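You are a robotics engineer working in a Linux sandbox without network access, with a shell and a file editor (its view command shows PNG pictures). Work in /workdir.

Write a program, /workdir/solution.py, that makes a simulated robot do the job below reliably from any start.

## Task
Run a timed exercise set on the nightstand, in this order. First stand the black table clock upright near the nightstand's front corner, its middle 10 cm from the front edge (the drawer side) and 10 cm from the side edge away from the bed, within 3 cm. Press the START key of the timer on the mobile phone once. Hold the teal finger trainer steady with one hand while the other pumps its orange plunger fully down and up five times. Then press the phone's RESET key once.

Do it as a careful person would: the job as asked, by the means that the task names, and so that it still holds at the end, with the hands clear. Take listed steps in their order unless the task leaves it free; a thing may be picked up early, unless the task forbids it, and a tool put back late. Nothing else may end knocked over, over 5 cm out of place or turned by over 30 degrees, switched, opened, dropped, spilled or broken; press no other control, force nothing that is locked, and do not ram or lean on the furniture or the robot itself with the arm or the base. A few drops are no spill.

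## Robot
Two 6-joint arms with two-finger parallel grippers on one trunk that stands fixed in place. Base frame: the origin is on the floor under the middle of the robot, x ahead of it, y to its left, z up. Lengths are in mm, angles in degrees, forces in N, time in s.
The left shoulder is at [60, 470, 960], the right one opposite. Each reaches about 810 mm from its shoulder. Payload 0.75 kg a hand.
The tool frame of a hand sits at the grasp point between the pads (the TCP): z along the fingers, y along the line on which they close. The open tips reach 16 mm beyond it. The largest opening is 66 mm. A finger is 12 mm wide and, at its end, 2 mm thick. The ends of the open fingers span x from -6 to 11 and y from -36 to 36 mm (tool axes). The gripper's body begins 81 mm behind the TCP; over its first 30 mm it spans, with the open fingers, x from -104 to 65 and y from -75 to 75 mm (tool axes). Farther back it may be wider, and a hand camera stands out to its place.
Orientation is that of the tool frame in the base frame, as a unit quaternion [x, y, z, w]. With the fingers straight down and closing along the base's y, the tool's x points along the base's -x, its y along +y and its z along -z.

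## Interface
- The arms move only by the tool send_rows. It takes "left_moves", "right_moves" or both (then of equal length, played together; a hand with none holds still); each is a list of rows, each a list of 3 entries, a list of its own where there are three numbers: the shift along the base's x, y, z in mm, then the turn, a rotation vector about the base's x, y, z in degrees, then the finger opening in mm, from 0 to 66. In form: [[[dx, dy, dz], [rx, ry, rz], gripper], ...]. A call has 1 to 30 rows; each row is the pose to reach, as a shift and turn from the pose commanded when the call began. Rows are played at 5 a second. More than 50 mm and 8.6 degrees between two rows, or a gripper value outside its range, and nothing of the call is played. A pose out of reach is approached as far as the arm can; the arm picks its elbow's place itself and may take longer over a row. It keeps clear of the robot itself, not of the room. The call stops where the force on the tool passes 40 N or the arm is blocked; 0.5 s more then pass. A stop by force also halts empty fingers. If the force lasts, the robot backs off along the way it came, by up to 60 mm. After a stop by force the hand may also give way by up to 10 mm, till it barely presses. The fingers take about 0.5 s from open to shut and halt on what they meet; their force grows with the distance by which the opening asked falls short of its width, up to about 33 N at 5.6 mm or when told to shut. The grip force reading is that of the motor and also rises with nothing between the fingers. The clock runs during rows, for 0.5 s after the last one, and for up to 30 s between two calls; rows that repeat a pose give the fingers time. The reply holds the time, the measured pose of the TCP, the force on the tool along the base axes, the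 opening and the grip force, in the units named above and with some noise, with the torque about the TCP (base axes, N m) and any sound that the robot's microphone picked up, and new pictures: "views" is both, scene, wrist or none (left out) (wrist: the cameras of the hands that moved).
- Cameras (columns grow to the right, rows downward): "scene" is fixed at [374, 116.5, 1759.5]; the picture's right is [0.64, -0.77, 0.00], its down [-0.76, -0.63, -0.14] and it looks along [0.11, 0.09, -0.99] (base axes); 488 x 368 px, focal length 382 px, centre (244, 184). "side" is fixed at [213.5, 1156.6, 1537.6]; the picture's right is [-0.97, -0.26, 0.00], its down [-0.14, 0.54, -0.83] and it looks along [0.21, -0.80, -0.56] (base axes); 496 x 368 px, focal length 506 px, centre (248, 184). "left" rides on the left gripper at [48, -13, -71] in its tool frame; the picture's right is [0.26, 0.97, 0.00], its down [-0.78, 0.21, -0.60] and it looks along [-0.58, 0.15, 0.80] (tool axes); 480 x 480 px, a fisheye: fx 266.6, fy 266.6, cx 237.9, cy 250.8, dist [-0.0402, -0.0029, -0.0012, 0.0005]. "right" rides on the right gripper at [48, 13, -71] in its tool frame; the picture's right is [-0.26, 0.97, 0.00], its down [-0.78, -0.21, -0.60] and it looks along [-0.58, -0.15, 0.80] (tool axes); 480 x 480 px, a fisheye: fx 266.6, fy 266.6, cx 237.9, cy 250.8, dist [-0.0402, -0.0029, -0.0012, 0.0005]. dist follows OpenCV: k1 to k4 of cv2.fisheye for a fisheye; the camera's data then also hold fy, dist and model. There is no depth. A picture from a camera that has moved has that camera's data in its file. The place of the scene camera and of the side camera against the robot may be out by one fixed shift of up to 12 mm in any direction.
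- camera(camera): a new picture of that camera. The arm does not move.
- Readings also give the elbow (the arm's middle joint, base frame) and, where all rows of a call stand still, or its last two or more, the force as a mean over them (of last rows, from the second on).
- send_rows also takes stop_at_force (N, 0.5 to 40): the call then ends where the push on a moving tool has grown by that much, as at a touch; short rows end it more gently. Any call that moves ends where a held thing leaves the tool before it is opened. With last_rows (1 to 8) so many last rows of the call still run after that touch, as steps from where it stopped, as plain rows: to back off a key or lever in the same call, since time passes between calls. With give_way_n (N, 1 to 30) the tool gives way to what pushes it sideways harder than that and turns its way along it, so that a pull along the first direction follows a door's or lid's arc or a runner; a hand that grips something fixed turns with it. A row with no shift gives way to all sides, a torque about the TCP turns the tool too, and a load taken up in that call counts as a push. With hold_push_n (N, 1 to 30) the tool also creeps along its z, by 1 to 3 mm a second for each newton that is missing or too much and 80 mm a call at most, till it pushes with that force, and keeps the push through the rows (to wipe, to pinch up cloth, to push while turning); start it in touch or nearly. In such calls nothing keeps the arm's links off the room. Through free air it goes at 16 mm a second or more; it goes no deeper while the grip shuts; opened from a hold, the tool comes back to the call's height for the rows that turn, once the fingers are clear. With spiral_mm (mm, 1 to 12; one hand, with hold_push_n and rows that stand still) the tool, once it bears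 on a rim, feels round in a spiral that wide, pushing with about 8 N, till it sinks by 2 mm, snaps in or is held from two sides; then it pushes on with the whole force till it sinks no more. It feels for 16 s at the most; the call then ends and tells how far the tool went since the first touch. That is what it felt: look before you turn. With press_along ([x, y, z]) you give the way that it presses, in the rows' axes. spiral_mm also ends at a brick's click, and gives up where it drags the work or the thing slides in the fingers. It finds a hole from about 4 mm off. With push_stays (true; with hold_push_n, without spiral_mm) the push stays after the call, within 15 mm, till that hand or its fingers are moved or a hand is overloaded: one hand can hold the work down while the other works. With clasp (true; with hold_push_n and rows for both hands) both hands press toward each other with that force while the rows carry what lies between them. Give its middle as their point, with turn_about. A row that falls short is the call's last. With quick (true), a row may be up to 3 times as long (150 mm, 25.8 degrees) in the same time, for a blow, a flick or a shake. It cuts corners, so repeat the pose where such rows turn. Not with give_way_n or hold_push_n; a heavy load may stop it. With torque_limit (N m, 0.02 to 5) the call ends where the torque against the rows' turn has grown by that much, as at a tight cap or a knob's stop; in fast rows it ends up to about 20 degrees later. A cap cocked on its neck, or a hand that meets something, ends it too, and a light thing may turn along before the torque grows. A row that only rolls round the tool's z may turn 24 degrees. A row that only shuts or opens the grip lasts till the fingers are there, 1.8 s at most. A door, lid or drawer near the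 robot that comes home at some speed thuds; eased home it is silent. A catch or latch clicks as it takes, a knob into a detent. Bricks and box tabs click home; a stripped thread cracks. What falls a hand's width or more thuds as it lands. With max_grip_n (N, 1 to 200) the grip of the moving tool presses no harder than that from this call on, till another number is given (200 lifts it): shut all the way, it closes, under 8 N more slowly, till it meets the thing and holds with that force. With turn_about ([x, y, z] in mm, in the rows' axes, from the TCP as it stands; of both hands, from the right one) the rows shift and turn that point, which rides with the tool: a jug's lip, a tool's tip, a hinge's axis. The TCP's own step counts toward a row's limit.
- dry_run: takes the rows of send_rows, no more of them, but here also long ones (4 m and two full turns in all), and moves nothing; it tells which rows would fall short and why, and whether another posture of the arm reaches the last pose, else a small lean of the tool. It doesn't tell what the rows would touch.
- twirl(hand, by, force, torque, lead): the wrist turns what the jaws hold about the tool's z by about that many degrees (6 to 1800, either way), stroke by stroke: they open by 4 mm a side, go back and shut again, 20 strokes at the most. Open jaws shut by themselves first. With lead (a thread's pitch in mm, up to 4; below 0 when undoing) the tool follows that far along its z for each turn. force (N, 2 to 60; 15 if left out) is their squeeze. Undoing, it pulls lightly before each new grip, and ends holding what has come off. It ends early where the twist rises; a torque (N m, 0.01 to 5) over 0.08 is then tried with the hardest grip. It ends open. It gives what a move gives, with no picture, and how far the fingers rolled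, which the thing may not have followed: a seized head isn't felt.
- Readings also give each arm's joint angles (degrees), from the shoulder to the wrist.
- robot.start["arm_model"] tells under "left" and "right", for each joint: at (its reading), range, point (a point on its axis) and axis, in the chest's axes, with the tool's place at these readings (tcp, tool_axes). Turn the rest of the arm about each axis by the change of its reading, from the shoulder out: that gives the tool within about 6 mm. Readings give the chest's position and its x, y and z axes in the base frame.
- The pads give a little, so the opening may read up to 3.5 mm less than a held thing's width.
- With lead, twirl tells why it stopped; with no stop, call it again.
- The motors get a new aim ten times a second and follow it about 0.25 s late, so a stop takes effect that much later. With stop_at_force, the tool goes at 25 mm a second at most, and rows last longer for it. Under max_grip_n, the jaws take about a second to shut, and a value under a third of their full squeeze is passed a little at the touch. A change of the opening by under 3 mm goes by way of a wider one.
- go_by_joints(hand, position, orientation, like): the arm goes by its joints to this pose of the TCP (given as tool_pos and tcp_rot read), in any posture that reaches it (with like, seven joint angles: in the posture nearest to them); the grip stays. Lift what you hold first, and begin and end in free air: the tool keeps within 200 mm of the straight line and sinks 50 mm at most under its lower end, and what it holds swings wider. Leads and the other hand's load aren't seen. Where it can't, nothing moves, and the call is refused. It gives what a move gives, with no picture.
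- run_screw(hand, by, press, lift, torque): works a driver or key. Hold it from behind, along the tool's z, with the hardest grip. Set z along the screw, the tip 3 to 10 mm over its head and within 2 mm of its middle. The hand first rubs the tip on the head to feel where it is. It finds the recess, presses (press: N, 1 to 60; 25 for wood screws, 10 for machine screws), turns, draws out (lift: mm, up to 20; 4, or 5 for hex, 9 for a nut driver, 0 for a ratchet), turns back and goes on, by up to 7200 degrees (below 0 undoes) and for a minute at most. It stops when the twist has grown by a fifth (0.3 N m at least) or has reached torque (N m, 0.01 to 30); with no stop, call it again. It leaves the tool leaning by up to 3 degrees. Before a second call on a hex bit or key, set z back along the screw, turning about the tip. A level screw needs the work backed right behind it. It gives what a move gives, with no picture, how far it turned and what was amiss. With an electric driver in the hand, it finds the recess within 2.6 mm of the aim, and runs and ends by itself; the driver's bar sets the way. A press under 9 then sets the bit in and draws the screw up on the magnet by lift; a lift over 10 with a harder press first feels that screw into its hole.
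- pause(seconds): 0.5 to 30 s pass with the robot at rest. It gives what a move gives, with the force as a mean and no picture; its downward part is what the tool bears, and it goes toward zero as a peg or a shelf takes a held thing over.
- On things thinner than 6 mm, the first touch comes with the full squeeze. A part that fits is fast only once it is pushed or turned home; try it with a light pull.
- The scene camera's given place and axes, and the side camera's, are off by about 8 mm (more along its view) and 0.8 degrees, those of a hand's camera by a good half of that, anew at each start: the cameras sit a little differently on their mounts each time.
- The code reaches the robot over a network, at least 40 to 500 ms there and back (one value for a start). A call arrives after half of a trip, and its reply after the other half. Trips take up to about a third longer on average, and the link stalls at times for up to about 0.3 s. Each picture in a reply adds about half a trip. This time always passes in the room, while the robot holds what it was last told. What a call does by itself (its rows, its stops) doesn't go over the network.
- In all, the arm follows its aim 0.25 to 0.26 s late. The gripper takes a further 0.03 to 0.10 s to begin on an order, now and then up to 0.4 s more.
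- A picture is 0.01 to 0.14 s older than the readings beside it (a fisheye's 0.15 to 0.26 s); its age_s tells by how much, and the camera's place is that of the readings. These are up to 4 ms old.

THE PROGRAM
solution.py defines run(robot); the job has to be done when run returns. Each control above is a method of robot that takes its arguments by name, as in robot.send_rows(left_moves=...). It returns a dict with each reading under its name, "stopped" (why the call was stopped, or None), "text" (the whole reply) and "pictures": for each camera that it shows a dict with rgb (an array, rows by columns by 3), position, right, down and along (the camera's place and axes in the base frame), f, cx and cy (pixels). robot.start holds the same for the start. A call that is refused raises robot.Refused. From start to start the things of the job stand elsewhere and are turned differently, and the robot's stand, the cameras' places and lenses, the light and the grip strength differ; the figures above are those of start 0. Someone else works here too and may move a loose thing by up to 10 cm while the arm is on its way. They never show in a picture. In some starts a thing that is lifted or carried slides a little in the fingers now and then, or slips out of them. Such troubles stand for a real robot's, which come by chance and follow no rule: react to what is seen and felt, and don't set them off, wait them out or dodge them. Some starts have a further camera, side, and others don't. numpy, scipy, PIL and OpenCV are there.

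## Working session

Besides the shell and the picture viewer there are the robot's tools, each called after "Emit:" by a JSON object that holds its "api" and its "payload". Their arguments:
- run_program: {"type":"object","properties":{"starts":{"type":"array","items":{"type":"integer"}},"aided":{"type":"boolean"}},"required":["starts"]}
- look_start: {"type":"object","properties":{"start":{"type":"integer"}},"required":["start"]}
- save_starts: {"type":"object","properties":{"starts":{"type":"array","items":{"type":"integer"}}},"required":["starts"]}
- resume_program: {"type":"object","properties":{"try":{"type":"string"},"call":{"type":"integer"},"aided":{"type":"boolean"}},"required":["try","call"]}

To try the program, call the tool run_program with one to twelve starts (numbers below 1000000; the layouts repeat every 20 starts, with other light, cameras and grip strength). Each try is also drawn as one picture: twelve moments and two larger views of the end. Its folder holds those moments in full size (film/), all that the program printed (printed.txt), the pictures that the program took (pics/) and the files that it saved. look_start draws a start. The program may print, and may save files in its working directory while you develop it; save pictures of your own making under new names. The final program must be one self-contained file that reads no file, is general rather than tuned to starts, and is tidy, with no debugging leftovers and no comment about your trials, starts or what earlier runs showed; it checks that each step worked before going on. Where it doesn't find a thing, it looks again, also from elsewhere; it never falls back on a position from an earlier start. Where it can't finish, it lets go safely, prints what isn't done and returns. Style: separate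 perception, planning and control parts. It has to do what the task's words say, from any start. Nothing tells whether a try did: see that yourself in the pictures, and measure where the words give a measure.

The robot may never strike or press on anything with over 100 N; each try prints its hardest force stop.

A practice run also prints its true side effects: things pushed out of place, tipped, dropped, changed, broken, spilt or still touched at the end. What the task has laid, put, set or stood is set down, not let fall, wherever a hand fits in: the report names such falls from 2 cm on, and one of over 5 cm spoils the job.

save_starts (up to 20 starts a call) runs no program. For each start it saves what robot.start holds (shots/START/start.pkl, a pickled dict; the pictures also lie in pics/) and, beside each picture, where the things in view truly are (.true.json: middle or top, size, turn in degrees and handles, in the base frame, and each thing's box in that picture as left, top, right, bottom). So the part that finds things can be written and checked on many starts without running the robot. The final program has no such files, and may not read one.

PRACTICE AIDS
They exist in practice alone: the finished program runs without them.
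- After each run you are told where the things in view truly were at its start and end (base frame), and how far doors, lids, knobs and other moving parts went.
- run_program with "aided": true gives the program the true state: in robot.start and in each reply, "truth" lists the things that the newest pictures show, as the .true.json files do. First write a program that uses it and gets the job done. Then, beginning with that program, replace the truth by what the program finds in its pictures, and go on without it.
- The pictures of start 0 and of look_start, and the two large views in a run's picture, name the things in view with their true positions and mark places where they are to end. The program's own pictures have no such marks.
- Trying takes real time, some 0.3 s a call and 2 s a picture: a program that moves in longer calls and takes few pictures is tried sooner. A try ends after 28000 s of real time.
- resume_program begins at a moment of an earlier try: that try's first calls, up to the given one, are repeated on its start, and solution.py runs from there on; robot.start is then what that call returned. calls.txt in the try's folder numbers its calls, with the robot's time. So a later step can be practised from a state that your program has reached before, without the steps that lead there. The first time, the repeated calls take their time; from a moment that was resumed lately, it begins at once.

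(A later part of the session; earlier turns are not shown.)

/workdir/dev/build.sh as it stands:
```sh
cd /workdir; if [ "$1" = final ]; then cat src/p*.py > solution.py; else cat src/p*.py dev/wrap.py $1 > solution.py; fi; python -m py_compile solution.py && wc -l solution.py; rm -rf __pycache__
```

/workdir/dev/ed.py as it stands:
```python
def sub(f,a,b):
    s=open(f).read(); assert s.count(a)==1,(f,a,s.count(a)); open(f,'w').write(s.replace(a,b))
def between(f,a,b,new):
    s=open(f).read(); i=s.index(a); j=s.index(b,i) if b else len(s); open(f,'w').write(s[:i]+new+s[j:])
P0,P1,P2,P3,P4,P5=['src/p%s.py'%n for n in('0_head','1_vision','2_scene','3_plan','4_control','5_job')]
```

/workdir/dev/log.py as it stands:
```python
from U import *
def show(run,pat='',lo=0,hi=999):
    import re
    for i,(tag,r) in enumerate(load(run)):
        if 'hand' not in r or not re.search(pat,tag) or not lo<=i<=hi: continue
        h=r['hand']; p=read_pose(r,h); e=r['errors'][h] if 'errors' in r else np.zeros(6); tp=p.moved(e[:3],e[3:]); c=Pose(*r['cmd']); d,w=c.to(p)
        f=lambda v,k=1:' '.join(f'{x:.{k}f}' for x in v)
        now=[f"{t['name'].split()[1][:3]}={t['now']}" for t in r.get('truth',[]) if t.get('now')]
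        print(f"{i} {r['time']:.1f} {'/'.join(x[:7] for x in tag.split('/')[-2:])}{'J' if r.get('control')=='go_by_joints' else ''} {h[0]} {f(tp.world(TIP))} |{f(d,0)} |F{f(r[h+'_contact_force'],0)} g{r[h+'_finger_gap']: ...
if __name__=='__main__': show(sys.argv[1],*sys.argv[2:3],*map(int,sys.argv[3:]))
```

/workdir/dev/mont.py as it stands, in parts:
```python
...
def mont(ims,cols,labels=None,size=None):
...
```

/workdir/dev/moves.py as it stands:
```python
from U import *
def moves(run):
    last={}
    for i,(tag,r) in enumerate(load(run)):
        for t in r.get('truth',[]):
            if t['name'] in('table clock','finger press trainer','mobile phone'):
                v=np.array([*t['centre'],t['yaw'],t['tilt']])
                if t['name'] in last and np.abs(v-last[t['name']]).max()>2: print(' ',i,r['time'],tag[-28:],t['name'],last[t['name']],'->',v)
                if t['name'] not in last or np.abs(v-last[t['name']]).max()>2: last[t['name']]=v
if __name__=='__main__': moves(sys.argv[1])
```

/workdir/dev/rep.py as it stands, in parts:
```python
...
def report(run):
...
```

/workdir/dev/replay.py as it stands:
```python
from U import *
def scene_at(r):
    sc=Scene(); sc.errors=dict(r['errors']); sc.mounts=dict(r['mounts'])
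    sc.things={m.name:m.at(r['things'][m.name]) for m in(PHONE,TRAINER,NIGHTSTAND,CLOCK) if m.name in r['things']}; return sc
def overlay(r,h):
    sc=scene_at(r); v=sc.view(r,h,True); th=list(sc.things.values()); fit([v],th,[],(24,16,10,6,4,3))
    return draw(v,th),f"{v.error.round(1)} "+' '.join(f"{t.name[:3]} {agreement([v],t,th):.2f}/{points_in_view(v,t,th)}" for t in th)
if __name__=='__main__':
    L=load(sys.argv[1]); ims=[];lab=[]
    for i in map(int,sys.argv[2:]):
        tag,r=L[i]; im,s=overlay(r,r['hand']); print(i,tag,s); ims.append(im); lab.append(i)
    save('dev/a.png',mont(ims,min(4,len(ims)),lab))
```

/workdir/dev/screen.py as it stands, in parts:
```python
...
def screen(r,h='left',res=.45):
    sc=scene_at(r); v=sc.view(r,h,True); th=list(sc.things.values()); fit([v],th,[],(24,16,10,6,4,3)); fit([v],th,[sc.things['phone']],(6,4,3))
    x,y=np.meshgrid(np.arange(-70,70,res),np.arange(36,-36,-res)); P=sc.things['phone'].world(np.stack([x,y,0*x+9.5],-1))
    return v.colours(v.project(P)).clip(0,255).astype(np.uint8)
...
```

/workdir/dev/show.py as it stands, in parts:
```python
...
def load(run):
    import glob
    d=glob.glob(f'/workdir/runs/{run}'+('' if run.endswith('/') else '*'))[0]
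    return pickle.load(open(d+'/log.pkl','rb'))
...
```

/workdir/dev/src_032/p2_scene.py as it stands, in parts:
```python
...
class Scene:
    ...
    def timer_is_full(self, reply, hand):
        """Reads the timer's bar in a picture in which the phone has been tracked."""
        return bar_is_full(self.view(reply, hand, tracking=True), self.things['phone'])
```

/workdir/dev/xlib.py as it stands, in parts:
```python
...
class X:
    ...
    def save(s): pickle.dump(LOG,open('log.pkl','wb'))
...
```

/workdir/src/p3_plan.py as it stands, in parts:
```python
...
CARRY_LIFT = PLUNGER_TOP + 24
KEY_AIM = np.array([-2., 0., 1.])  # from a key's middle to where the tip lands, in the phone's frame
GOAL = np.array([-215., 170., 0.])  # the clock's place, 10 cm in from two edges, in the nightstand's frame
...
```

```bash
cd /workdir && python dev/log.py 043_start88/ | cut -c1-170 | sed -n 18,85p; python dev/moves.py 043_start88/
```

```text
22 50.6 move_cl/release r 557.3 -8.4 856.8 |-4 1 -2 |F1 0 -2 g65    
23 52.1 move_cl/release r 495.6 -47.8 895.8 |-1 -1 -27 |F10 11 -7 g65    
24 53.0 look_ar/travelJ l 289.2 368.9 1043.9 |1 1 -6 |F10 -1 4 g66    
25 54.3 look_ar/travel l 289.1 368.9 1044.4 |1 1 -5 |F8 2 3 g66    
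26 56.9 look_ar/travelJ r 335.7 -85.9 1037.2 |1 1 -22 |F2 2 -8 g65    
27 58.3 look_ar/travel r 335.7 -86.1 1038.0 |1 1 -21 |F2 1 -7 g65    
32 72.1 approac/travelJ r 456.2 -64.8 876.9 |-2 2 -3 |F2 2 5 g65    
33 73.2 approac/travel r 457.1 -66.7 875.5 |-1 -0 -4 |F2 -0 5 g65    P
34 75.0 move_cl/approac r 505.3 -39.4 812.1 |-3 -2 -6 |F-10 -8 5 g65    P
35 77.5 move_cl/approac r 566.5 0.7 767.1 |-4 -2 -10 |F-13 -9 8 g65    
36 79.5 move_cl/grip_cl r 567.3 0.8 767.1 |-3 -1 -10 |F-12 -10 6 g48    
37 82.1 lift/swing r 578.5 14.9 854.6 |-6 -2 -40 |F9 11 -10 g48    P
38 84.6 release/bear r 578.9 15.0 853.2 |-3 1 -2 |F-8 -6 9 g48    
39 87.1 move_cl/release r 578.7 15.1 853.0 |-3 1 -3 |F-1 0 -1 g66    
40 88.6 move_cl/release r 519.5 -25.0 890.4 |1 -1 -30 |F12 11 -6 g66    
41 89.5 look_ar/travelJ l 287.8 368.4 1044.6 |-0 0 -5 |F3 0 -1 g66    
42 90.8 look_ar/travel l 287.8 368.4 1044.6 |-0 0 -5 |F3 0 -0 g66    
43 91.8 travel/withdra r 519.8 -24.2 919.7 |-1 -1 -32 |F3 4 -10 g66    
44 94.3 look_ar/travelJ r 335.9 -86.1 1037.7 |1 1 -21 |F1 2 -7 g66    
45 95.6 look_ar/travel r 335.8 -86.0 1038.6 |1 1 -21 |F1 2 -7 g66    
50 106.9 approac/travelJ r 492.3 -28.3 906.1 |-2 1 -4 |F-2 -2 3 g66    
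51 108.0 approac/travel r 492.1 -28.8 905.6 |-2 1 -4 |F-2 -3 3 g66    P
52 109.8 move_cl/approac r 539.3 -4.5 834.4 |-4 -1 -8 |F-10 -11 6 g66    P
53 111.3 approac/steer r 542.0 -5.5 834.7 |-3 -1 -8 |F-6 -4 5 g66    P
54 113.7 move_cl/approac r 598.8 27.9 784.1 |-5 -2 -11 |F-6 -8 9 g66    
55 115.8 move_cl/grip_cl r 599.5 28.5 783.9 |-4 -1 -12 |F-11 -12 8 g48    
56 117.9 lift/swing r 617.0 42.9 832.5 |-9 -8 -78 |F8 10 -19 g48    P
57 119.2 lift/swing r 625.9 49.5 862.5 |-5 -6 -88 |F11 14 -22 g48    P
58 120.4 lift/swing r 627.4 51.9 871.4 |-4 -5 -88 |F17 21 -22 g48    P
59 121.8 move_lo/<lambda r 619.0 59.1 868.0 |224 -162 -43 |F-12 -18 1 g48  stopped in row 3 (right hand): the force on the tool passed its limit at 40 N (the reading  
60 125.0 move_lo/<lambda r 393.6 215.6 859.8 |1 -7 -51 |F7 19 -14 g48    
61 126.3 move_lo/<lambda r 387.6 200.6 821.8 |12 15 -2 |F-5 -17 -0 g48  stopped in row 4 (right hand): the force on the tool passed its limit at 40 N (the reading  
62 127.8 move_lo/<lambda r 376.5 177.9 783.7 |1 -7 -40 |F8 22 -16 g48    
63 130.1 release/bear r 375.3 177.8 783.6 |2 0 -1 |F4 4 2 g48    
64 132.8 move_cl/release r 375.8 177.7 783.8 |3 0 -1 |F1 2 -2 g66    
65 134.5 move_cl/release r 330.9 136.9 843.6 |1 0 -23 |F6 16 -7 g66    
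66 135.3 look_ar/travelJ l 287.8 368.6 1046.0 |-0 0 -4 |F3 -2 0 g66    
67 136.6 look_ar/travel l 287.7 368.8 1046.0 |-0 0 -4 |F3 -3 0 g66    
68 138.0 travel/withdra r 313.1 123.4 927.7 |3 3 -20 |F6 16 -5 g66    
69 140.7 look_ar/travelJ r 335.7 -82.1 1042.7 |1 5 -16 |F8 14 2 g66    
70 142.0 look_ar/travel r 335.8 -82.6 1043.0 |1 4 -16 |F7 12 2 g66    
75 152.7 hover/travelJ r 322.0 6.5 936.8 |2 -2 -2 |F0 1 5 g66    
76 154.2 hover/travel r 321.0 6.6 935.0 |1 -1 -4 |F-1 -2 2 g0    P
77 156.7 prepare/hover r 411.8 76.9 827.2 |-3 -4 -10 |F-7 -13 6 g0    P
78 158.2 prepare/hover r 426.2 87.7 816.2 |-2 -4 -11 |F-8 -13 6 g0    P
79 159.7 aim/steer r 427.5 89.8 817.1 |-3 -4 -11 |F-8 -13 6 g0    P
80 162.3 hover/travelJ l 514.1 174.4 943.0 |-4 4 -8 |F-12 9 -1 g66    
81 163.8 hover/travel l 515.9 173.2 944.0 |-2 3 -7 |F-10 7 -0 g0    P
82 165.8 press_k/hover l 556.0 145.9 831.0 |-4 3 -8 |F-13 8 4 g0    P
83 167.5 press_k/hover l 570.6 138.2 778.6 |-4 3 -8 |F-14 9 4 g0    P
84 168.9 aim/steer l 574.4 135.2 779.3 |-4 2 -8 |F-13 9 4 g0    P
85 170.4 aim/steer l 574.8 134.5 778.9 |-3 1 -8 |F-5 4 3 g0    P
86 171.8 aim/steer l 574.5 135.1 776.3 |-2 1 -10 |F5 -4 3 g0    P
87 173.2 press_k/creep l 570.0 138.4 762.0 |-2 0 -4 |F-2 1 5 g0    
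88 174.3 press_k/creep l 566.4 140.6 749.5 |-3 0 -5 |F-2 0 5 g0    
89 176.2 creep/wait l 566.4 140.9 748.7 |-2 1 -6 |F-3 2 7 g0    
90 178.1 creep/wait l 566.2 141.1 748.2 |-3 1 -6 |F-2 2 6 g0    
91 179.9 creep/wait l 566.1 141.4 747.8 |-3 1 -7 |F-3 1 5 g0    
92 181.8 creep/wait l 566.0 141.5 747.4 |-3 1 -7 |F-3 1 5 g0    
93 183.7 creep/wait l 566.0 141.6 746.9 |-3 1 -8 |F-2 1 4 g0    
94 185.5 creep/wait l 565.9 141.7 746.5 |-3 2 -8 |F-3 3 4 g0    
95 187.4 creep/wait l 565.6 141.8 746.3 |-3 2 -8 |F-3 1 4 g0    
96 189.3 creep/wait l 565.6 141.8 746.1 |-3 2 -8 |F-3 2 3 g0  sta=0.2   
97 191.1 creep/wait l 565.6 141.8 745.9 |-3 2 -9 |F-3 2 4 g0  sta=0.4   
98 193.0 creep/wait l 565.7 141.9 745.7 |-3 2 -9 |F-2 2 3 g0  sta=0.5   
99 194.9 creep/wait l 565.7 141.9 745.6 |-3 2 -9 |F-2 2 4 g0 click sta=0.7   
100 201.2 creep/wait l 565.7 141.9 745.2 |-3 2 -9 |F-2 2 4 g0  sta=1.0   
101 202.6 lift/swing l 573.6 136.1 778.1 |-9 5 -36 |F7 -5 -8 g0    P
  20 45.5 e_loaded/<lambda>/lift/swing table clock [ 537.  -34.  802. -149.    0.] -> [ 560.  -12.  804. -148.    2.]
  37 82.1 e_loaded/<lambda>/lift/swing table clock [ 560.  -12.  804. -148.    2.] -> [ 563.    3.  817. -152.   23.]
  39 87.1 ock/move_clock/release_clock table clock [ 563.    3.  817. -152.   23.] -> [ 593.   21.  802. -150.    0.]
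  56 117.9 e_loaded/<lambda>/lift/swing table clock [ 593.   21.  802. -150.    0.] -> [ 611.   35.  851. -151.    3.]
  57 119.2 e_loaded/<lambda>/lift/swing table clock [ 611.   35.  851. -151.    3.] -> [ 619.   41.  880. -151.    6.]
  58 120.4 e_loaded/<lambda>/lift/swing table clock [ 619.   41.  880. -151.    6.] -> [ 620.   44.  889. -151.    7.]
  59 121.8 y_clock/move_loaded/<lambda> table clock [ 620.   44.  889. -151.    7.] -> [ 612.   51.  886. -151.    6.]
  60 125.0 y_clock/move_loaded/<lambda> table clock [ 612.   51.  886. -151.    6.] -> [ 388.  205.  878. -136.    7.]
  61 126.3 y_clock/move_loaded/<lambda> table clock [ 388.  205.  878. -136.    7.] -> [ 382.  191.  840. -136.    4.]
  62 127.8 y_clock/move_loaded/<lambda> table clock [ 382.  191.  840. -136.    4.] -> [ 371.  170.  803. -136.    0.]
```

```bash
cd /workdir && cat > dev/tbar2.py <<'E'
from replay import *
import collections
for a in sys.argv[1:]:
    for d in sorted(glob.glob(f'runs/{a}*')):
        L=load(d[5:]+'/'); out=[]; t0=None
        for i,(t,r) in enumerate(L[:-1]):
            if t0 is None and 'click' in str(r.get('heard')): t0=r['time']
            if 'creep' in L[i+1][0] and 'creep' not in t and 'left' in r.get('pictures',{}):
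                sc=scene_at(L[i+1][1]); out.append(('%.0f'%(r['time']-t0) if t0 else 'before', sc.timer_is_full(r,'left')))
        print(d[5:],out)
E
python dev/tbar2.py 043 037
```

```text
043_start88 [('before', True), ('52', False)]
043_start89 [('before', True), ('53', False)]
043_start90 [('before', True), ('55', False)]
043_start91 [('before', True), ('61', False)]
043_start92 [('before', True), ('59', False)]
043_start93 [('before', True), ('47', False)]
043_start94 [('before', True), ('58', False)]
043_start95 [('before', True), ('60', None)]
043_start96 [('before', True), ('52', False)]
043_start97 [('before', True), ('60', None)]
043_start98 [('before', True), ('58', False)]
043_start99 [('before', True), ('61', False)]
037_start61 [('before', True), ('59', False)]
037_start69 [('before', True), ('57', False)]
037_start71 [('before', True), ('49', False)]
037_start72 [('before', True), ('52', False)]
037_start73 [('before', True), ('53', False)]
037_start75 [('before', True), ('47', False)]
037_start76 [('before', True), ('67', False)]
037_start79 [('before', True), ('50', False)]
037_start83 [('before', True), ('50', False)]
037_start85 [('before', True), ('65', False)]
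037_start86 [('before', True), ('50', False)]
037_start87 [('before', True), ('51', False)]
```

```bash
cd /workdir && python - <<'E'
import sys; sys.path.insert(0,'dev')
from ed import *
sub(P3,"KEY_AIM = np.array([-2., 0., 1.])","KEY_AIM = np.array([-.5, 0., 1.])")
E
grep -n KEY_AIM src/*.py; sh dev/build.sh
```

```text
src/p3_plan.py:14:KEY_AIM = np.array([-.5, 0., 1.])  # from a key's middle to where the tip lands, in the phone's frame
src/p5_job.py:154:        hand, spot = self.left, KEYS[key] + KEY_AIM
1330 solution.py
```

Emit:
{"api": "run_program", "payload": {"starts": [100,101,102,103,104,105,106,107,108,109,110,111], "aided": true}}

```text
start 100: the program ran to its end; ended at 224 s after 111 calls; force stops 0; side effects: none; picture: runs/044_start100/film.png
truly, at the start (base frame, mm): table clock middle [538.0, -73.0, 802.0], turned -149.0 degrees; nightstand top top [559.0, 262.0, 735.0], turned -135.0 degrees; phone start key middle [600.0, 102.0, 745.0], slid to -0.0 (shut 0.0, open 1.0); finger press trainer middle [503.0, 47.0, 752.0], turned -123.0 degrees; trainer plunger middle [503.0, 47.0, 788.0], slid to -0.0 (shut 0.0, open 15.0); phone reset key middle [620.0, 121.0, 745.0], slid to -0.0 (shut 0.0, open 1.0); mobile phone middle [573.0, 149.0, 740.0], turned -45.0 degrees; bedside lamp switch middle [708.0, 197.0, 782.0], slid to -0.0 (shut 0.0, open 4.0)
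truly, at the end (base frame, mm): table clock middle [404.0, 134.0, 802.0], turned -140.0 degrees; nightstand top top [559.0, 262.0, 735.0], turned -135.0 degrees; phone start key middle [600.0, 102.0, 745.0], slid to -0.0 (shut 0.0, open 1.0); finger press trainer middle [503.0, 48.0, 752.0], turned -123.0 degrees; trainer plunger middle [503.0, 48.0, 788.0], slid to -0.0 (shut 0.0, open 15.0); phone reset key middle [619.0, 122.0, 745.0], slid to -0.0 (shut 0.0, open 1.0)
truly, parts that move: phone start key slides from 0 (shut) to 1 (open) mm: -0 at the start, -0 to 1 on the way, -0 at the end; trainer plunger slides from 0 (shut) to 15 (open) mm: -0 at the start, -0 to 15 on the way, -0 at the end; phone reset key slides from 0 (shut) to 1 (open) mm: -0 at the start, -0 to 1 on the way, -0 at the end; bedside lamp switch slides from 0 (shut) to 4 (open) mm: -0 at the start, -0 to -0 on the way, -0 at the end; top nightstand drawer slides from 0 (shut) to 330 (open) mm: 0 at the start, 0 to 0 on the way, 0 at the end

start 101: the program ran to its end; ended at 229 s after 118 calls; force stops 0; side effects: none; picture: runs/044_start101/film.png
truly, at the start (base frame, mm): table clock middle [551.0, 15.0, 802.0], turned -149.0 degrees; nightstand top top [523.0, 297.0, 735.0], turned -135.0 degrees; phone start key middle [565.0, 137.0, 745.0], slid to -0.0 (shut 0.0, open 1.0); finger press trainer middle [433.0, 47.0, 752.0], turned -131.0 degrees; trainer plunger middle [433.0, 47.0, 788.0], slid to -0.0 (shut 0.0, open 15.0); phone reset key middle [584.0, 157.0, 745.0], slid to -0.0 (shut 0.0, open 1.0); mobile phone middle [537.0, 184.0, 740.0], turned -45.0 degrees; bedside lamp switch middle [673.0, 232.0, 782.0], slid to -0.0 (shut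 0.0, open 4.0); bedside lamp middle [764.0, 212.0, 1132.0], turned -135.0 degrees; top nightstand drawer middle [586.0, 253.0, 600.0], slid to 0.0 (shut 0.0, open 330.0)
truly, at the end (base frame, mm): table clock middle [366.0, 167.0, 802.0], turned -135.0 degrees; nightstand top top [523.0, 297.0, 735.0], turned -135.0 degrees; phone start key middle [564.0, 137.0, 745.0], slid to -0.0 (shut 0.0, open 1.0); finger press trainer middle [433.0, 47.0, 752.0], turned -131.0 degrees; trainer plunger middle [433.0, 47.0, 788.0], slid to -0.0 (shut 0.0, open 15.0); phone reset key middle [584.0, 157.0, 745.0], slid to -0.0 (shut 0.0, open 1.0)
truly, parts that move: phone start key slides from 0 (shut) to 1 (open) mm: -0 at the start, -0 to 1 on the way, -0 at the end; trainer plunger slides from 0 (shut) to 15 (open) mm: -0 at the start, -0 to 15 on the way, -0 at the end; phone reset key slides from 0 (shut) to 1 (open) mm: -0 at the start, -0 to 1 on the way, -0 at the end; bedside lamp switch slides from 0 (shut) to 4 (open) mm: -0 at the start, -0 to -0 on the way, -0 at the end; top nightstand drawer slides from 0 (shut) to 330 (open) mm: 0 at the start, 0 to 0 on the way, 0 at the end

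start 102: the program ran to its end; ended at 219 s after 116 calls; force stops 0; side effects: none; picture: runs/044_start102/film.png
truly, at the start (base frame, mm): table clock middle [525.0, -50.0, 802.0], turned -149.0 degrees; nightstand top top [523.0, 297.0, 735.0], turned -135.0 degrees; phone start key middle [565.0, 137.0, 745.0], slid to -0.0 (shut 0.0, open 1.0); finger press trainer middle [444.0, 65.0, 752.0], turned 127.0 degrees; trainer plunger middle [444.0, 65.0, 788.0], slid to -0.0 (shut 0.0, open 15.0); phone reset key middle [584.0, 157.0, 745.0], slid to -0.0 (shut 0.0, open 1.0); mobile phone middle [537.0, 184.0, 740.0], turned -45.0 degrees; bedside lamp switch middle [673.0, 232.0, 782.0], slid to -0.0 (shut 0.0, open 4.0); bedside lamp middle [764.0, 212.0, 1132.0], turned -135.0 degrees
truly, at the end (base frame, mm): table clock middle [367.0, 166.0, 802.0], turned -136.0 degrees; nightstand top top [523.0, 297.0, 735.0], turned -135.0 degrees; phone start key middle [564.0, 137.0, 745.0], slid to -0.0 (shut 0.0, open 1.0); finger press trainer middle [444.0, 65.0, 752.0], turned 128.0 degrees; trainer plunger middle [444.0, 65.0, 788.0], slid to -0.0 (shut 0.0, open 15.0); phone reset key middle [584.0, 157.0, 745.0], slid to -0.0 (shut 0.0, open 1.0); mobile phone middle [537.0, 184.0, 740.0], turned -45.0 degrees
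truly, parts that move: phone start key slides from 0 (shut) to 1 (open) mm: -0 at the start, -0 to 1 on the way, -0 at the end; trainer plunger slides from 0 (shut) to 15 (open) mm: -0 at the start, -0 to 15 on the way, -0 at the end; phone reset key slides from 0 (shut) to 1 (open) mm: -0 at the start, -0 to 1 on the way, -0 at the end; bedside lamp switch slides from 0 (shut) to 4 (open) mm: -0 at the start, -0 to -0 on the way, -0 at the end; top nightstand drawer slides from 0 (shut) to 330 (open) mm: 0 at the start, 0 to 0 on the way, 0 at the end

start 103: the program ran to its end; ended at 242 s after 111 calls; force stops 0; side effects: none; picture: runs/044_start103/film.png
truly, at the start (base frame, mm): table clock middle [560.0, -72.0, 802.0], turned -149.0 degrees; nightstand top top [523.0, 226.0, 735.0], turned -135.0 degrees; phone start key middle [565.0, 66.0, 745.0], slid to -0.0 (shut 0.0, open 1.0); finger press trainer middle [463.0, 1.0, 752.0], turned 120.0 degrees; trainer plunger middle [463.0, 1.0, 788.0], slid to -0.0 (shut 0.0, open 15.0); phone reset key middle [584.0, 86.0, 745.0], slid to -0.0 (shut 0.0, open 1.0); mobile phone middle [537.0, 113.0, 740.0], turned -45.0 degrees; bedside lamp switch middle [673.0, 161.0, 782.0], slid to -0.0 (shut 0.0, open 4.0); bedside lamp middle [764.0, 142.0, 1132.0], turned -135.0 degrees; top nightstand drawer middle [586.0, 182.0, 600.0], slid to 0.0 (shut 0.0, open 330.0)
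truly, at the end (base frame, mm): table clock middle [366.0, 104.0, 802.0], turned -146.0 degrees; nightstand top top [523.0, 226.0, 735.0], turned -135.0 degrees; phone start key middle [564.0, 66.0, 745.0], slid to -0.0 (shut 0.0, open 1.0); finger press trainer middle [463.0, 1.0, 752.0], turned 120.0 degrees; trainer plunger middle [463.0, 1.0, 788.0], slid to -0.0 (shut 0.0, open 15.0); phone reset key middle [584.0, 86.0, 745.0], slid to -0.0 (shut 0.0, open 1.0); mobile phone middle [537.0, 113.0, 740.0], turned -45.0 degrees
truly, parts that move: phone start key slides from 0 (shut) to 1 (open) mm: -0 at the start, -0 to 1 on the way, -0 at the end; trainer plunger slides from 0 (shut) to 15 (open) mm: -0 at the start, -0 to 15 on the way, -0 at the end; phone reset key slides from 0 (shut) to 1 (open) mm: -0 at the start, -0 to 1 on the way, -0 at the end; bedside lamp switch slides from 0 (shut) to 4 (open) mm: -0 at the start, -0 to -0 on the way, -0 at the end; top nightstand drawer slides from 0 (shut) to 330 (open) mm: 0 at the start, 0 to 0 on the way, 0 at the end

start 104: the program ran to its end; ended at 197 s after 112 calls; force stops 0; side effects: none; picture: runs/044_start104/film.png
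truly, at the start (base frame, mm): table clock middle [521.0, -42.0, 802.0], turned -149.0 degrees; nightstand top top [523.0, 297.0, 735.0], turned -135.0 degrees; phone start key middle [565.0, 137.0, 745.0], slid to -0.0 (shut 0.0, open 1.0); finger press trainer middle [452.0, 47.0, 752.0], turned 119.0 degrees; trainer plunger middle [452.0, 47.0, 788.0], slid to -0.0 (shut 0.0, open 15.0); phone reset key middle [584.0, 157.0, 745.0], slid to -0.0 (shut 0.0, open 1.0); mobile phone middle [537.0, 184.0, 740.0], turned -45.0 degrees; bedside lamp switch middle [673.0, 232.0, 782.0], slid to -0.0 (shut 0.0, open 4.0); bedside lamp middle [764.0, 212.0, 1132.0], turned -135.0 degrees
truly, at the end (base frame, mm): table clock middle [368.0, 168.0, 802.0], turned -134.0 degrees; nightstand top top [523.0, 297.0, 735.0], turned -135.0 degrees; phone start key middle [565.0, 137.0, 745.0], slid to -0.0 (shut 0.0, open 1.0); finger press trainer middle [452.0, 48.0, 752.0], turned 119.0 degrees; trainer plunger middle [452.0, 48.0, 788.0], slid to -0.0 (shut 0.0, open 15.0); phone reset key middle [584.0, 157.0, 745.0], slid to -0.0 (shut 0.0, open 1.0)
truly, parts that move: phone start key slides from 0 (shut) to 1 (open) mm: -0 at the start, -0 to 1 on the way, -0 at the end; trainer plunger slides from 0 (shut) to 15 (open) mm: -0 at the start, -0 to 15 on the way, -0 at the end; phone reset key slides from 0 (shut) to 1 (open) mm: -0 at the start, -0 to 1 on the way, -0 at the end; bedside lamp switch slides from 0 (shut) to 4 (open) mm: -0 at the start, -0 to -0 on the way, -0 at the end; top nightstand drawer slides from 0 (shut) to 330 (open) mm: 0 at the start, 0 to 0 on the way, 0 at the end

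start 105: the program ran to its end; ended at 203 s after 107 calls; force stops 0; side effects: none; picture: runs/044_start105/film.png
truly, at the start (base frame, mm): table clock middle [605.0, -39.0, 802.0], turned -149.0 degrees; nightstand top top [594.0, 297.0, 735.0], turned -135.0 degrees; phone start key middle [635.0, 137.0, 745.0], slid to -0.0 (shut 0.0, open 1.0); finger press trainer middle [499.0, 42.0, 752.0], turned -27.0 degrees; trainer plunger middle [499.0, 42.0, 788.0], slid to -0.0 (shut 0.0, open 15.0); phone reset key middle [655.0, 157.0, 745.0], slid to -0.0 (shut 0.0, open 1.0); mobile phone middle [608.0, 184.0, 740.0], turned -45.0 degrees; bedside lamp switch middle [744.0, 232.0, 782.0], slid to -0.0 (shut 0.0, open 4.0)
truly, at the end (base frame, mm): table clock middle [434.0, 169.0, 802.0], turned -130.0 degrees; nightstand top top [594.0, 297.0, 735.0], turned -135.0 degrees; phone start key middle [635.0, 137.0, 745.0], slid to -0.0 (shut 0.0, open 1.0); finger press trainer middle [498.0, 42.0, 752.0], turned -27.0 degrees; trainer plunger middle [498.0, 42.0, 788.0], slid to -0.0 (shut 0.0, open 15.0); phone reset key middle [655.0, 157.0, 745.0], slid to -0.0 (shut 0.0, open 1.0)
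truly, parts that move: phone start key slides from 0 (shut) to 1 (open) mm: -0 at the start, -0 to 1 on the way, -0 at the end; trainer plunger slides from 0 (shut) to 15 (open) mm: -0 at the start, -0 to 15 on the way, -0 at the end; phone reset key slides from 0 (shut) to 1 (open) mm: -0 at the start, -0 to 1 on the way, -0 at the end; bedside lamp switch slides from 0 (shut) to 4 (open) mm: -0 at the start, -0 to -0 on the way, -0 at the end; top nightstand drawer slides from 0 (shut) to 330 (open) mm: 0 at the start, 0 to 0 on the way, 0 at the end

start 106: the program ran to its end; ended at 228 s after 117 calls; force stops 0; side effects: none; picture: runs/044_start106/film.png
truly, at the start (base frame, mm): table clock middle [464.0, -13.0, 802.0], turned -149.0 degrees; nightstand top top [488.0, 332.0, 735.0], turned -135.0 degrees; phone start key middle [529.0, 172.0, 745.0], slid to -0.0 (shut 0.0, open 1.0); finger press trainer middle [404.0, 93.0, 752.0], turned 148.0 degrees; trainer plunger middle [404.0, 93.0, 788.0], slid to -0.0 (shut 0.0, open 15.0); phone reset key middle [549.0, 192.0, 745.0], slid to -0.0 (shut 0.0, open 1.0); mobile phone middle [502.0, 219.0, 740.0], turned -45.0 degrees; bedside lamp switch middle [638.0, 267.0, 782.0], slid to -0.0 (shut 0.0, open 4.0); bedside lamp middle [728.0, 247.0, 1132.0], turned -135.0 degrees
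truly, at the end (base frame, mm): table clock middle [334.0, 210.0, 802.0], turned -121.0 degrees; nightstand top top [488.0, 332.0, 735.0], turned -135.0 degrees; phone start key middle [529.0, 172.0, 745.0], slid to -0.0 (shut 0.0, open 1.0); finger press trainer middle [404.0, 93.0, 752.0], turned 148.0 degrees; trainer plunger middle [404.0, 93.0, 788.0], slid to -0.0 (shut 0.0, open 15.0); phone reset key middle [549.0, 192.0, 745.0], slid to -0.0 (shut 0.0, open 1.0); mobile phone middle [502.0, 219.0, 740.0], turned -45.0 degrees
truly, parts that move: phone start key slides from 0 (shut) to 1 (open) mm: -0 at the start, -0 to 1 on the way, -0 at the end; trainer plunger slides from 0 (shut) to 15 (open) mm: -0 at the start, -0 to 15 on the way, -0 at the end; phone reset key slides from 0 (shut) to 1 (open) mm: -0 at the start, -0 to 0.9 on the way, -0 at the end; bedside lamp switch slides from 0 (shut) to 4 (open) mm: -0 at the start, -0 to -0 on the way, -0 at the end; top nightstand drawer slides from 0 (shut) to 330 (open) mm: 0 at the start, 0 to 0 on the way, 0 at the end

start 107: the program ran to its end; ended at 193 s after 101 calls; force stops 0; side effects: none; picture: runs/044_start107/film.png
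truly, at the start (base frame, mm): table clock middle [560.0, -1.0, 802.0], turned -149.0 degrees; nightstand top top [523.0, 297.0, 735.0], turned -135.0 degrees; phone start key middle [565.0, 137.0, 745.0], slid to -0.0 (shut 0.0, open 1.0); finger press trainer middle [456.0, 56.0, 752.0], turned -103.0 degrees; trainer plunger middle [456.0, 56.0, 788.0], slid to -0.0 (shut 0.0, open 15.0); phone reset key middle [584.0, 157.0, 745.0], slid to -0.0 (shut 0.0, open 1.0); mobile phone middle [537.0, 184.0, 740.0], turned -45.0 degrees; bedside lamp switch middle [673.0, 232.0, 782.0], slid to -0.0 (shut 0.0, open 4.0)
truly, at the end (base frame, mm): table clock middle [368.0, 172.0, 802.0], turned -135.0 degrees; nightstand top top [523.0, 297.0, 735.0], turned -135.0 degrees; phone start key middle [564.0, 137.0, 745.0], slid to -0.0 (shut 0.0, open 1.0); finger press trainer middle [456.0, 56.0, 752.0], turned -103.0 degrees; trainer plunger middle [456.0, 56.0, 788.0], slid to -0.0 (shut 0.0, open 15.0); phone reset key middle [584.0, 156.0, 745.0], slid to -0.0 (shut 0.0, open 1.0); mobile phone middle [537.0, 184.0, 740.0], turned -45.0 degrees
truly, parts that move: phone start key slides from 0 (shut) to 1 (open) mm: -0 at the start, -0 to 1 on the way, -0 at the end; trainer plunger slides from 0 (shut) to 15 (open) mm: -0 at the start, -0 to 15 on the way, -0 at the end; phone reset key slides from 0 (shut) to 1 (open) mm: -0 at the start, -0 to 1 on the way, -0 at the end; bedside lamp switch slides from 0 (shut) to 4 (open) mm: -0 at the start, -0 to -0 on the way, -0 at the end; top nightstand drawer slides from 0 (shut) to 330 (open) mm: 0 at the start, 0 to 0 on the way, 0 at the end

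start 108: the program ran to its end; ended at 242 s after 135 calls; force stops 0; side effects: none; picture: runs/044_start108/film.png
truly, at the start (base frame, mm): table clock middle [537.0, -34.0, 802.0], turned -149.0 degrees; nightstand top top [523.0, 297.0, 735.0], turned -135.0 degrees; finger press trainer middle [460.0, 62.0, 752.0], turned -76.0 degrees; trainer plunger middle [460.0, 62.0, 788.0], slid to -0.0 (shut 0.0, open 15.0); mobile phone middle [537.0, 184.0, 740.0], turned -45.0 degrees; bedside lamp switch middle [673.0, 232.0, 782.0], slid to -0.0 (shut 0.0, open 4.0); bedside lamp middle [764.0, 212.0, 1132.0], turned -135.0 degrees; top nightstand drawer middle [586.0, 253.0, 600.0], slid to 0.0 (shut 0.0, open 330.0)
truly, at the end (base frame, mm): table clock middle [369.0, 164.0, 802.0], turned -135.0 degrees; nightstand top top [523.0, 297.0, 735.0], turned -135.0 degrees; finger press trainer middle [459.0, 62.0, 752.0], turned -76.0 degrees; trainer plunger middle [459.0, 62.0, 788.0], slid to -0.0 (shut 0.0, open 15.0); mobile phone middle [537.0, 184.0, 740.0], turned -45.0 degrees
truly, parts that move: trainer plunger slides from 0 (shut) to 15 (open) mm: -0 at the start, -0 to 15 on the way, -0 at the end; bedside lamp switch slides from 0 (shut) to 4 (open) mm: -0 at the start, -0 to -0 on the way, -0 at the end; top nightstand drawer slides from 0 (shut) to 330 (open) mm: 0 at the start, 0 to 0 on the way, 0 at the end; phone start key slides from 0 (shut) to 1 (open) mm: -0 at the start, -0 to 1 on the way, -0 at the end; phone reset key slides from 0 (shut) to 1 (open) mm: -0 at the start, -0 to 1 on the way, -0 at the end
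Setback: the clock slid by 54 mm in the fingers.

start 109: the program ran to its end; ended at 189 s after 105 calls; force stops 0; side effects: none; picture: runs/044_start109/film.png
truly, at the start (base frame, mm): table clock middle [543.0, -61.0, 802.0], turned -149.0 degrees; nightstand top top [559.0, 262.0, 735.0], turned -135.0 degrees; phone start key middle [600.0, 102.0, 745.0], slid to -0.0 (shut 0.0, open 1.0); finger press trainer middle [473.0, 15.0, 752.0], turned 152.0 degrees; trainer plunger middle [473.0, 15.0, 788.0], slid to -0.0 (shut 0.0, open 15.0); phone reset key middle [620.0, 121.0, 745.0], slid to -0.0 (shut 0.0, open 1.0); mobile phone middle [573.0, 149.0, 740.0], turned -45.0 degrees
truly, at the end (base frame, mm): table clock middle [400.0, 134.0, 802.0], turned -139.0 degrees; nightstand top top [559.0, 262.0, 735.0], turned -135.0 degrees; phone start key middle [600.0, 102.0, 745.0], slid to -0.0 (shut 0.0, open 1.0); finger press trainer middle [473.0, 15.0, 752.0], turned 152.0 degrees; trainer plunger middle [473.0, 15.0, 788.0], slid to -0.0 (shut 0.0, open 15.0); phone reset key middle [620.0, 121.0, 745.0], slid to -0.0 (shut 0.0, open 1.0)
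truly, parts that move: phone start key slides from 0 (shut) to 1 (open) mm: -0 at the start, -0 to 1 on the way, -0 at the end; trainer plunger slides from 0 (shut) to 15 (open) mm: -0 at the start, -0 to 15 on the way, -0 at the end; phone reset key slides from 0 (shut) to 1 (open) mm: -0 at the start, -0 to 1 on the way, -0 at the end; bedside lamp switch slides from 0 (shut) to 4 (open) mm: -0 at the start, -0 to -0 on the way, -0 at the end; top nightstand drawer slides from 0 (shut) to 330 (open) mm: 0 at the start, 0 to 0 on the way, 0 at the end

start 110: the program ran to its end; ended at 241 s after 109 calls; force stops 0; side effects: none; picture: runs/044_start110/film.png
truly, at the start (base frame, mm): table clock middle [556.0, -20.0, 802.0], turned -149.0 degrees; nightstand top top [523.0, 297.0, 735.0], turned -135.0 degrees; phone start key middle [565.0, 137.0, 745.0], slid to -0.0 (shut 0.0, open 1.0); finger press trainer middle [428.0, 62.0, 752.0], turned -42.0 degrees; trainer plunger middle [428.0, 62.0, 788.0], slid to -0.0 (shut 0.0, open 15.0); phone reset key middle [584.0, 157.0, 745.0], slid to -0.0 (shut 0.0, open 1.0); mobile phone middle [537.0, 184.0, 740.0], turned -45.0 degrees; bedside lamp switch middle [673.0, 232.0, 782.0], slid to -0.0 (shut 0.0, open 4.0); bedside lamp middle [764.0, 212.0, 1132.0], turned -135.0 degrees
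truly, at the end (base frame, mm): table clock middle [364.0, 172.0, 802.0], turned -135.0 degrees; nightstand top top [523.0, 297.0, 735.0], turned -135.0 degrees; phone start key middle [564.0, 137.0, 745.0], slid to -0.0 (shut 0.0, open 1.0); finger press trainer middle [428.0, 62.0, 752.0], turned -42.0 degrees; trainer plunger middle [428.0, 62.0, 788.0], slid to -0.0 (shut 0.0, open 15.0); phone reset key middle [584.0, 157.0, 745.0], slid to -0.0 (shut 0.0, open 1.0)
truly, parts that move: phone start key slides from 0 (shut) to 1 (open) mm: -0 at the start, -0 to 1 on the way, -0 at the end; trainer plunger slides from 0 (shut) to 15 (open) mm: -0 at the start, -0 to 15 on the way, -0 at the end; phone reset key slides from 0 (shut) to 1 (open) mm: -0 at the start, -0 to 1 on the way, -0 at the end; bedside lamp switch slides from 0 (shut) to 4 (open) mm: -0 at the start, -0 to -0 on the way, -0 at the end; top nightstand drawer slides from 0 (shut) to 330 (open) mm: 0 at the start, 0 to 0 on the way, 0 at the end

start 111: the program ran to its end; ended at 232 s after 120 calls; force stops 0; side effects: none; picture: runs/044_start111/film.png
truly, at the start (base frame, mm): table clock middle [513.0, 23.0, 802.0], turned -149.0 degrees; nightstand top top [488.0, 332.0, 735.0], turned -135.0 degrees; phone start key middle [529.0, 172.0, 745.0], slid to -0.0 (shut 0.0, open 1.0); finger press trainer middle [409.0, 82.0, 752.0], turned 132.0 degrees; trainer plunger middle [409.0, 82.0, 788.0], slid to -0.0 (shut 0.0, open 15.0); phone reset key middle [549.0, 192.0, 745.0], slid to -0.0 (shut 0.0, open 1.0); mobile phone middle [502.0, 219.0, 740.0], turned -45.0 degrees; bedside lamp switch middle [638.0, 267.0, 782.0], slid to -0.0 (shut 0.0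, open 4.0)
truly, at the end (base frame, mm): table clock middle [333.0, 204.0, 802.0], turned -121.0 degrees; nightstand top top [488.0, 332.0, 735.0], turned -135.0 degrees; phone start key middle [529.0, 172.0, 745.0], slid to -0.0 (shut 0.0, open 1.0); finger press trainer middle [409.0, 82.0, 752.0], turned 132.0 degrees; trainer plunger middle [409.0, 82.0, 788.0], slid to -0.0 (shut 0.0, open 15.0); phone reset key middle [549.0, 192.0, 745.0], slid to -0.0 (shut 0.0, open 1.0); mobile phone middle [502.0, 219.0, 740.0], turned -45.0 degrees
truly, parts that move: phone start key slides from 0 (shut) to 1 (open) mm: -0 at the start, -0 to 1 on the way, -0 at the end; trainer plunger slides from 0 (shut) to 15 (open) mm: -0 at the start, -0 to 15 on the way, -0 at the end; phone reset key slides from 0 (shut) to 1 (open) mm: -0 at the start, -0 to 1 on the way, -0 at the end; bedside lamp switch slides from 0 (shut) to 4 (open) mm: -0 at the start, -0 to -0 on the way, -0 at the end; top nightstand drawer slides from 0 (shut) to 330 (open) mm: 0 at the start, 0 to 0 on the way, 0 at the end
```

```bash
cd /workdir; cat > dev/sum.py <<'E'
"""One line a try: true clock miss, key landing, pump depths, moves of other things."""
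from rep import *
import io, contextlib
for a in sys.argv[1:]:
    for d in sorted(glob.glob(f'runs/{a}*')):
        b=io.StringIO()
        with contextlib.redirect_stdout(b): report(d[5:]+'/')
        s=b.getvalue()
        s=re.sub(r' park \S+','',s); s=re.sub(r' nudges 0','',s); s=re.sub(r' sunk \S+','',s); s=re.sub(r'clicks ','',s); s=re.sub(r' -0(?= )','',s); s=re.sub(r'\s*\n\s*',' | ',s.strip()); s=re.sub(r' +',' ',s)
        s=s.replace('the force on the tool passed its limit at','').replace('bottom','b').replace('START','S').replace('RESET','R').replace('key ','')
        print(s[4:])
E
python dev/sum.py 044; python dev/moves.py 044_start108/
```

```text
start100/ maxF 29@exerc | S 1+0 at[-1.7 -0. 0.1] 20s 0.7->1.0 bar False | R 1+0 at[-3.1 1.3 -0.1] 18s 0.6->1.0 bar True | pump 13.4 15 15 15 15 14.4 15 15 b 784.5 holdFz 11..13 z 770 done 40s
start101/ maxF 24@move_ | S 1+0 at[ 1.3 0.4 -1. ] 27s 0.6->1.0 bar False | R 1+0 at[-1.7 0.1 -0.6] 25s 0.6->1.0 bar True | pump 12.7 15 15 15 15 15 15 b 782.7 holdFz 12..15 z 769 done 38s
start102/ maxF 26@lift | S 1+1 at[-0.4 1.4 0.7] 19s 0.6->1.0 bar False | R 1+0 at[-0.5 -0.3 0.5] 15s 0.7->1.0 bar True | pump 13.4 15 15 15 15 15 15 b 785.2 holdFz 12..14 z 769 done 39s
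start103/ maxF 28@exerc | S 1+0 at[-1.7 -1.5 -0.2] 21s 0.6->1.0 bar False | R 1+0 at[-1.8 -0.6 -0.1] 17s 0.7->1.0 bar True | pump 11.8 12.4 14.8 15 15 15 15 15 b 784.4 holdFz 15..18 z 770 done 44s
start104/ maxF 23@exerc | S 1+0 at[-1.5 -0.8 -0.7] 20s 0.6->1.0 bar False | R 1+0 at[-1.9 -0.8 -0.7] 14s 0.7->1.0 bar True | pump 12 15 15 15 15 15 15 b 783.5 holdFz 14..15 z 769 done 34s
start105/ maxF 30@exerc | S 1+0 at[-2.1 -0.7 -0.6] 11s 0.7->1.0 bar False | R 1+0 at[-1.8 -1.5 -0.6] 17s 0.6->1.0 bar True | pump 12.7 14.1 15 15 15 15 15 15 b 783.6 holdFz 13..15 z 770 done 39s
start106/ maxF 26@pump | S 1+0 at[-1.4 -1.6 -0.3] 17s 0.7->1.0 bar False | R 1+0 at[ 0.8 -0.1 -0.2] 31s 0.6->0.9 bar True | pump 14.9 15 15 15 15 15 b 784.0 holdFz 12..14 z 768 done 36s
start107/ maxF 24@hold_ | S 1+0 at[-1.2 -0.8 0.7] 10s 0.8->1.0 bar False | R 1+0 at[-0.8 1.3 0.2] 10s 0.6->1.0 bar True | pump 13.1 15 15 15 15 15 15 b 784.5 holdFz 12..14 z 769 done 36s
start108/ maxF 24@pump | S 1+0 at[-1.2 0.3 0. ] 20s 0.7->1.0 bar None | R 1+0 at[ 0.2 2.2 -0.1] 14s 0.6->1.0 bar True | pump 12.5 14.8 15 15 15 15 15 b 784.1 holdFz 12..14 z 769 done 36s
start109/ maxF 30@pump | S 1+0 at[-0.1 -0.3 -0.2] 11s 0.7->1.0 bar False | R 1+0 at[-0.7 1.1 0.2] 14s 0.6->1.0 bar True | pump 11.5 13.9 15 15 15 15 15 15 b 783.4 holdFz 12..15 z 769 done 35s
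start110/ maxF 25@lift | S 1+0 at[-1.1 -1. -0.7] 22s 0.6->1.0 bar False | R 1+0 at[ 0. 0.1 -0.3] 17s 0.7->1.0 bar True | pump 15 15 15 15 15 15 b 784.7 holdFz 13..15 z 770 done 41s
start111/ maxF 24@exerc | S 1+0 at[-1.4 -1.5 -0.2] 23s 0.7->1.0 bar False | R 1+0 at[-1.2 1.2 -0.1] 25s 0.6->1.0 bar True | pump 15 15 15 15 15 15 b 784.1 holdFz 11..13 z 768 done 37s
  21 46.9 e_loaded/<lambda>/lift/swing table clock [ 537.  -34.  802. -149.    0.] -> [ 551.  -23.  828. -149.    2.]
  22 47.9 e_loaded/<lambda>/lift/swing table clock [ 551.  -23.  828. -149.    2.] -> [ 553.  -24.  832. -149.    2.]
  23 50.8 ove_clock/release_clock/bear table clock [ 553.  -24.  832. -149.    2.] -> [ 551.  -25.  820. -149.    1.]
  24 52.2 ove_clock/release_clock/bear table clock [ 551.  -25.  820. -149.    1.] -> [ 549.  -27.  807. -149.    0.]
  25 53.5 ove_clock/release_clock/bear table clock [ 549.  -27.  807. -149.    0.] -> [ 549.  -28.  802. -149.    0.]
  44 89.6 e_loaded/<lambda>/lift/swing table clock [ 549.  -28.  802. -149.    0.] -> [ 561.  -20.  882. -149.    7.]
  45 90.6 e_loaded/<lambda>/lift/swing table clock [ 561.  -20.  882. -149.    7.] -> [ 561.  -20.  887. -150.    7.]
  46 94.0 y_clock/move_loaded/<lambda> table clock [ 561.  -20.  887. -150.    7.] -> [ 376.  179.  908. -136.    8.]
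  47 96.2 y_clock/move_loaded/<lambda> table clock [ 376.  179.  908. -136.    8.] -> [ 371.  168.  824. -135.    2.]
  48 97.6 ove_clock/release_clock/bear table clock [ 371.  168.  824. -135.    2.] -> [ 370.  165.  807. -136.    0.]
  49 99.0 ove_clock/release_clock/bear table clock [ 370.  165.  807. -136.    0.] -> [ 370.  164.  802. -135.    0.]
```

```bash
cd /workdir && grep -E "^0|1\+1" dev/allrep.txt | grep -B1 "1+1"; cat dev/screen.py; python dev/log.py 044_start102/ | cut -c1-150 | grep -n -A3 -B3 click
```

```text
037_start79/ maxF 30@exerc 
  START clicks 1+1 park 2.4 at[-2.1  1.  -0.1] 16s nudges 0 sunk 0.3 key 0.7->1.0 bar False 
--
037_start86/ maxF 29@pump 
  RESET clicks 1+1 park 1.8 at[-1.7 -0.6 -0.3] 22s nudges 0 sunk 0.3 key 0.6->1.0 bar True 
from replay import *
def screen(r,h='left',res=.45):
    sc=scene_at(r); v=sc.view(r,h,True); th=list(sc.things.values()); fit([v],th,[],(24,16,10,6,4,3)); fit([v],th,[sc.things['phone']],(6,4,3))
    x,y=np.meshgrid(np.arange(-70,70,res),np.arange(36,-36,-res)); P=sc.things['phone'].world(np.stack([x,y,0*x+9.5],-1))
    return v.colours(v.project(P)).clip(0,255).astype(np.uint8)
if __name__=='__main__':
    import re
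    L=load(sys.argv[1]); pat=sys.argv[2] if len(sys.argv)>2 else ''; ims=[];lab=[]
    for i,(tag,r) in enumerate(L):
        if 'left' in r.get('pictures',{}) and 'phone' in r.get('things',{}) and re.search(pat,tag) and 'time' in r:
            ims.append(screen(r)); lab.append(f"{i} t={r['time']}")
    save('dev/a.png',mont(ims,4,lab))
51-59 119.7 creep/wait l 565.5 139.6 747.5 |-4 1 -8 |F-5 1 2 g0  sta=0.2   
52-60 121.6 creep/wait l 565.4 139.6 747.3 |-4 1 -8 |F-4 2 3 g0  sta=0.3   
53-61 123.5 creep/wait l 565.4 139.6 747.2 |-4 1 -8 |F-3 1 3 g0  sta=0.5   
54:62 125.4 creep/wait l 565.6 139.3 747.2 |-3 1 -8 |F-2 2 3 g0 click sta=0.6   
55-63 131.7 creep/wait l 565.5 139.4 746.8 |-3 1 -9 |F-3 0 3 g0  sta=1.0   
56:64 133.2 lift/swing l 575.2 133.3 780.8 |-7 3 -34 |F11 -7 -7 g0 click   P
57-66 136.6 hold_tr/bear r 408.5 63.5 768.7 |2 4 13 |F-6 -8 15 g0    
58-67 138.3 travel/withdra l 540.6 157.2 925.3 |-0 0 -26 |F14 -10 -2 g0    
59-68 139.8 hover/travelJ l 458.0 90.7 941.8 |-0 4 -8 |F-17 11 -3 g0    
--
93-102 195.9 creep/wait l 586.3 158.3 747.7 |-3 3 -7 |F-2 1 4 g0  res=0.1   
94-103 197.8 creep/wait l 586.0 158.5 747.4 |-4 3 -7 |F-2 1 4 g0  res=0.3   
95-104 199.7 creep/wait l 586.0 158.5 747.2 |-4 3 -7 |F-2 2 4 g0  res=0.5   
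96:105 201.6 creep/wait l 586.0 158.5 747.0 |-4 3 -7 |F-1 0 4 g0 click res=0.7   
97-106 207.9 creep/wait l 586.1 158.3 746.6 |-3 3 -8 |F-2 0 4 g0  res=1.0   
98-107 209.4 lift/swing l 595.5 153.3 783.4 |-8 6 -31 |F22 -12 -6 g0    P
99-108 211.2 travel/withdra l 560.7 172.6 924.7 |1 -1 -26 |F16 -9 -2 g0    
```

```bash
cd /workdir && cat > dev/tscr.py <<'E'
from screen import *
ims=[];lab=[]
for run in sys.argv[1:]:
    L=load(run+'/'); t0=None
    for i,(t,r) in enumerate(L[:-1]):
        if t0 is None and 'click' in str(r.get('heard')): t0=r['time']
        if 'left' in r.get('pictures',{}) and t0 and ('press_key/lift' in t or ('creep' in L[i+1][0] and 'creep' not in t)):
            ims.append(screen(r)); lab.append(f"{run[-3:]} +{r['time']-t0:.0f}s")
save('dev/a.png',mont(ims,3,lab))
E
python dev/tscr.py 044_start102 037_start79 044_start101 037_start86
```

```text
(no output)
```

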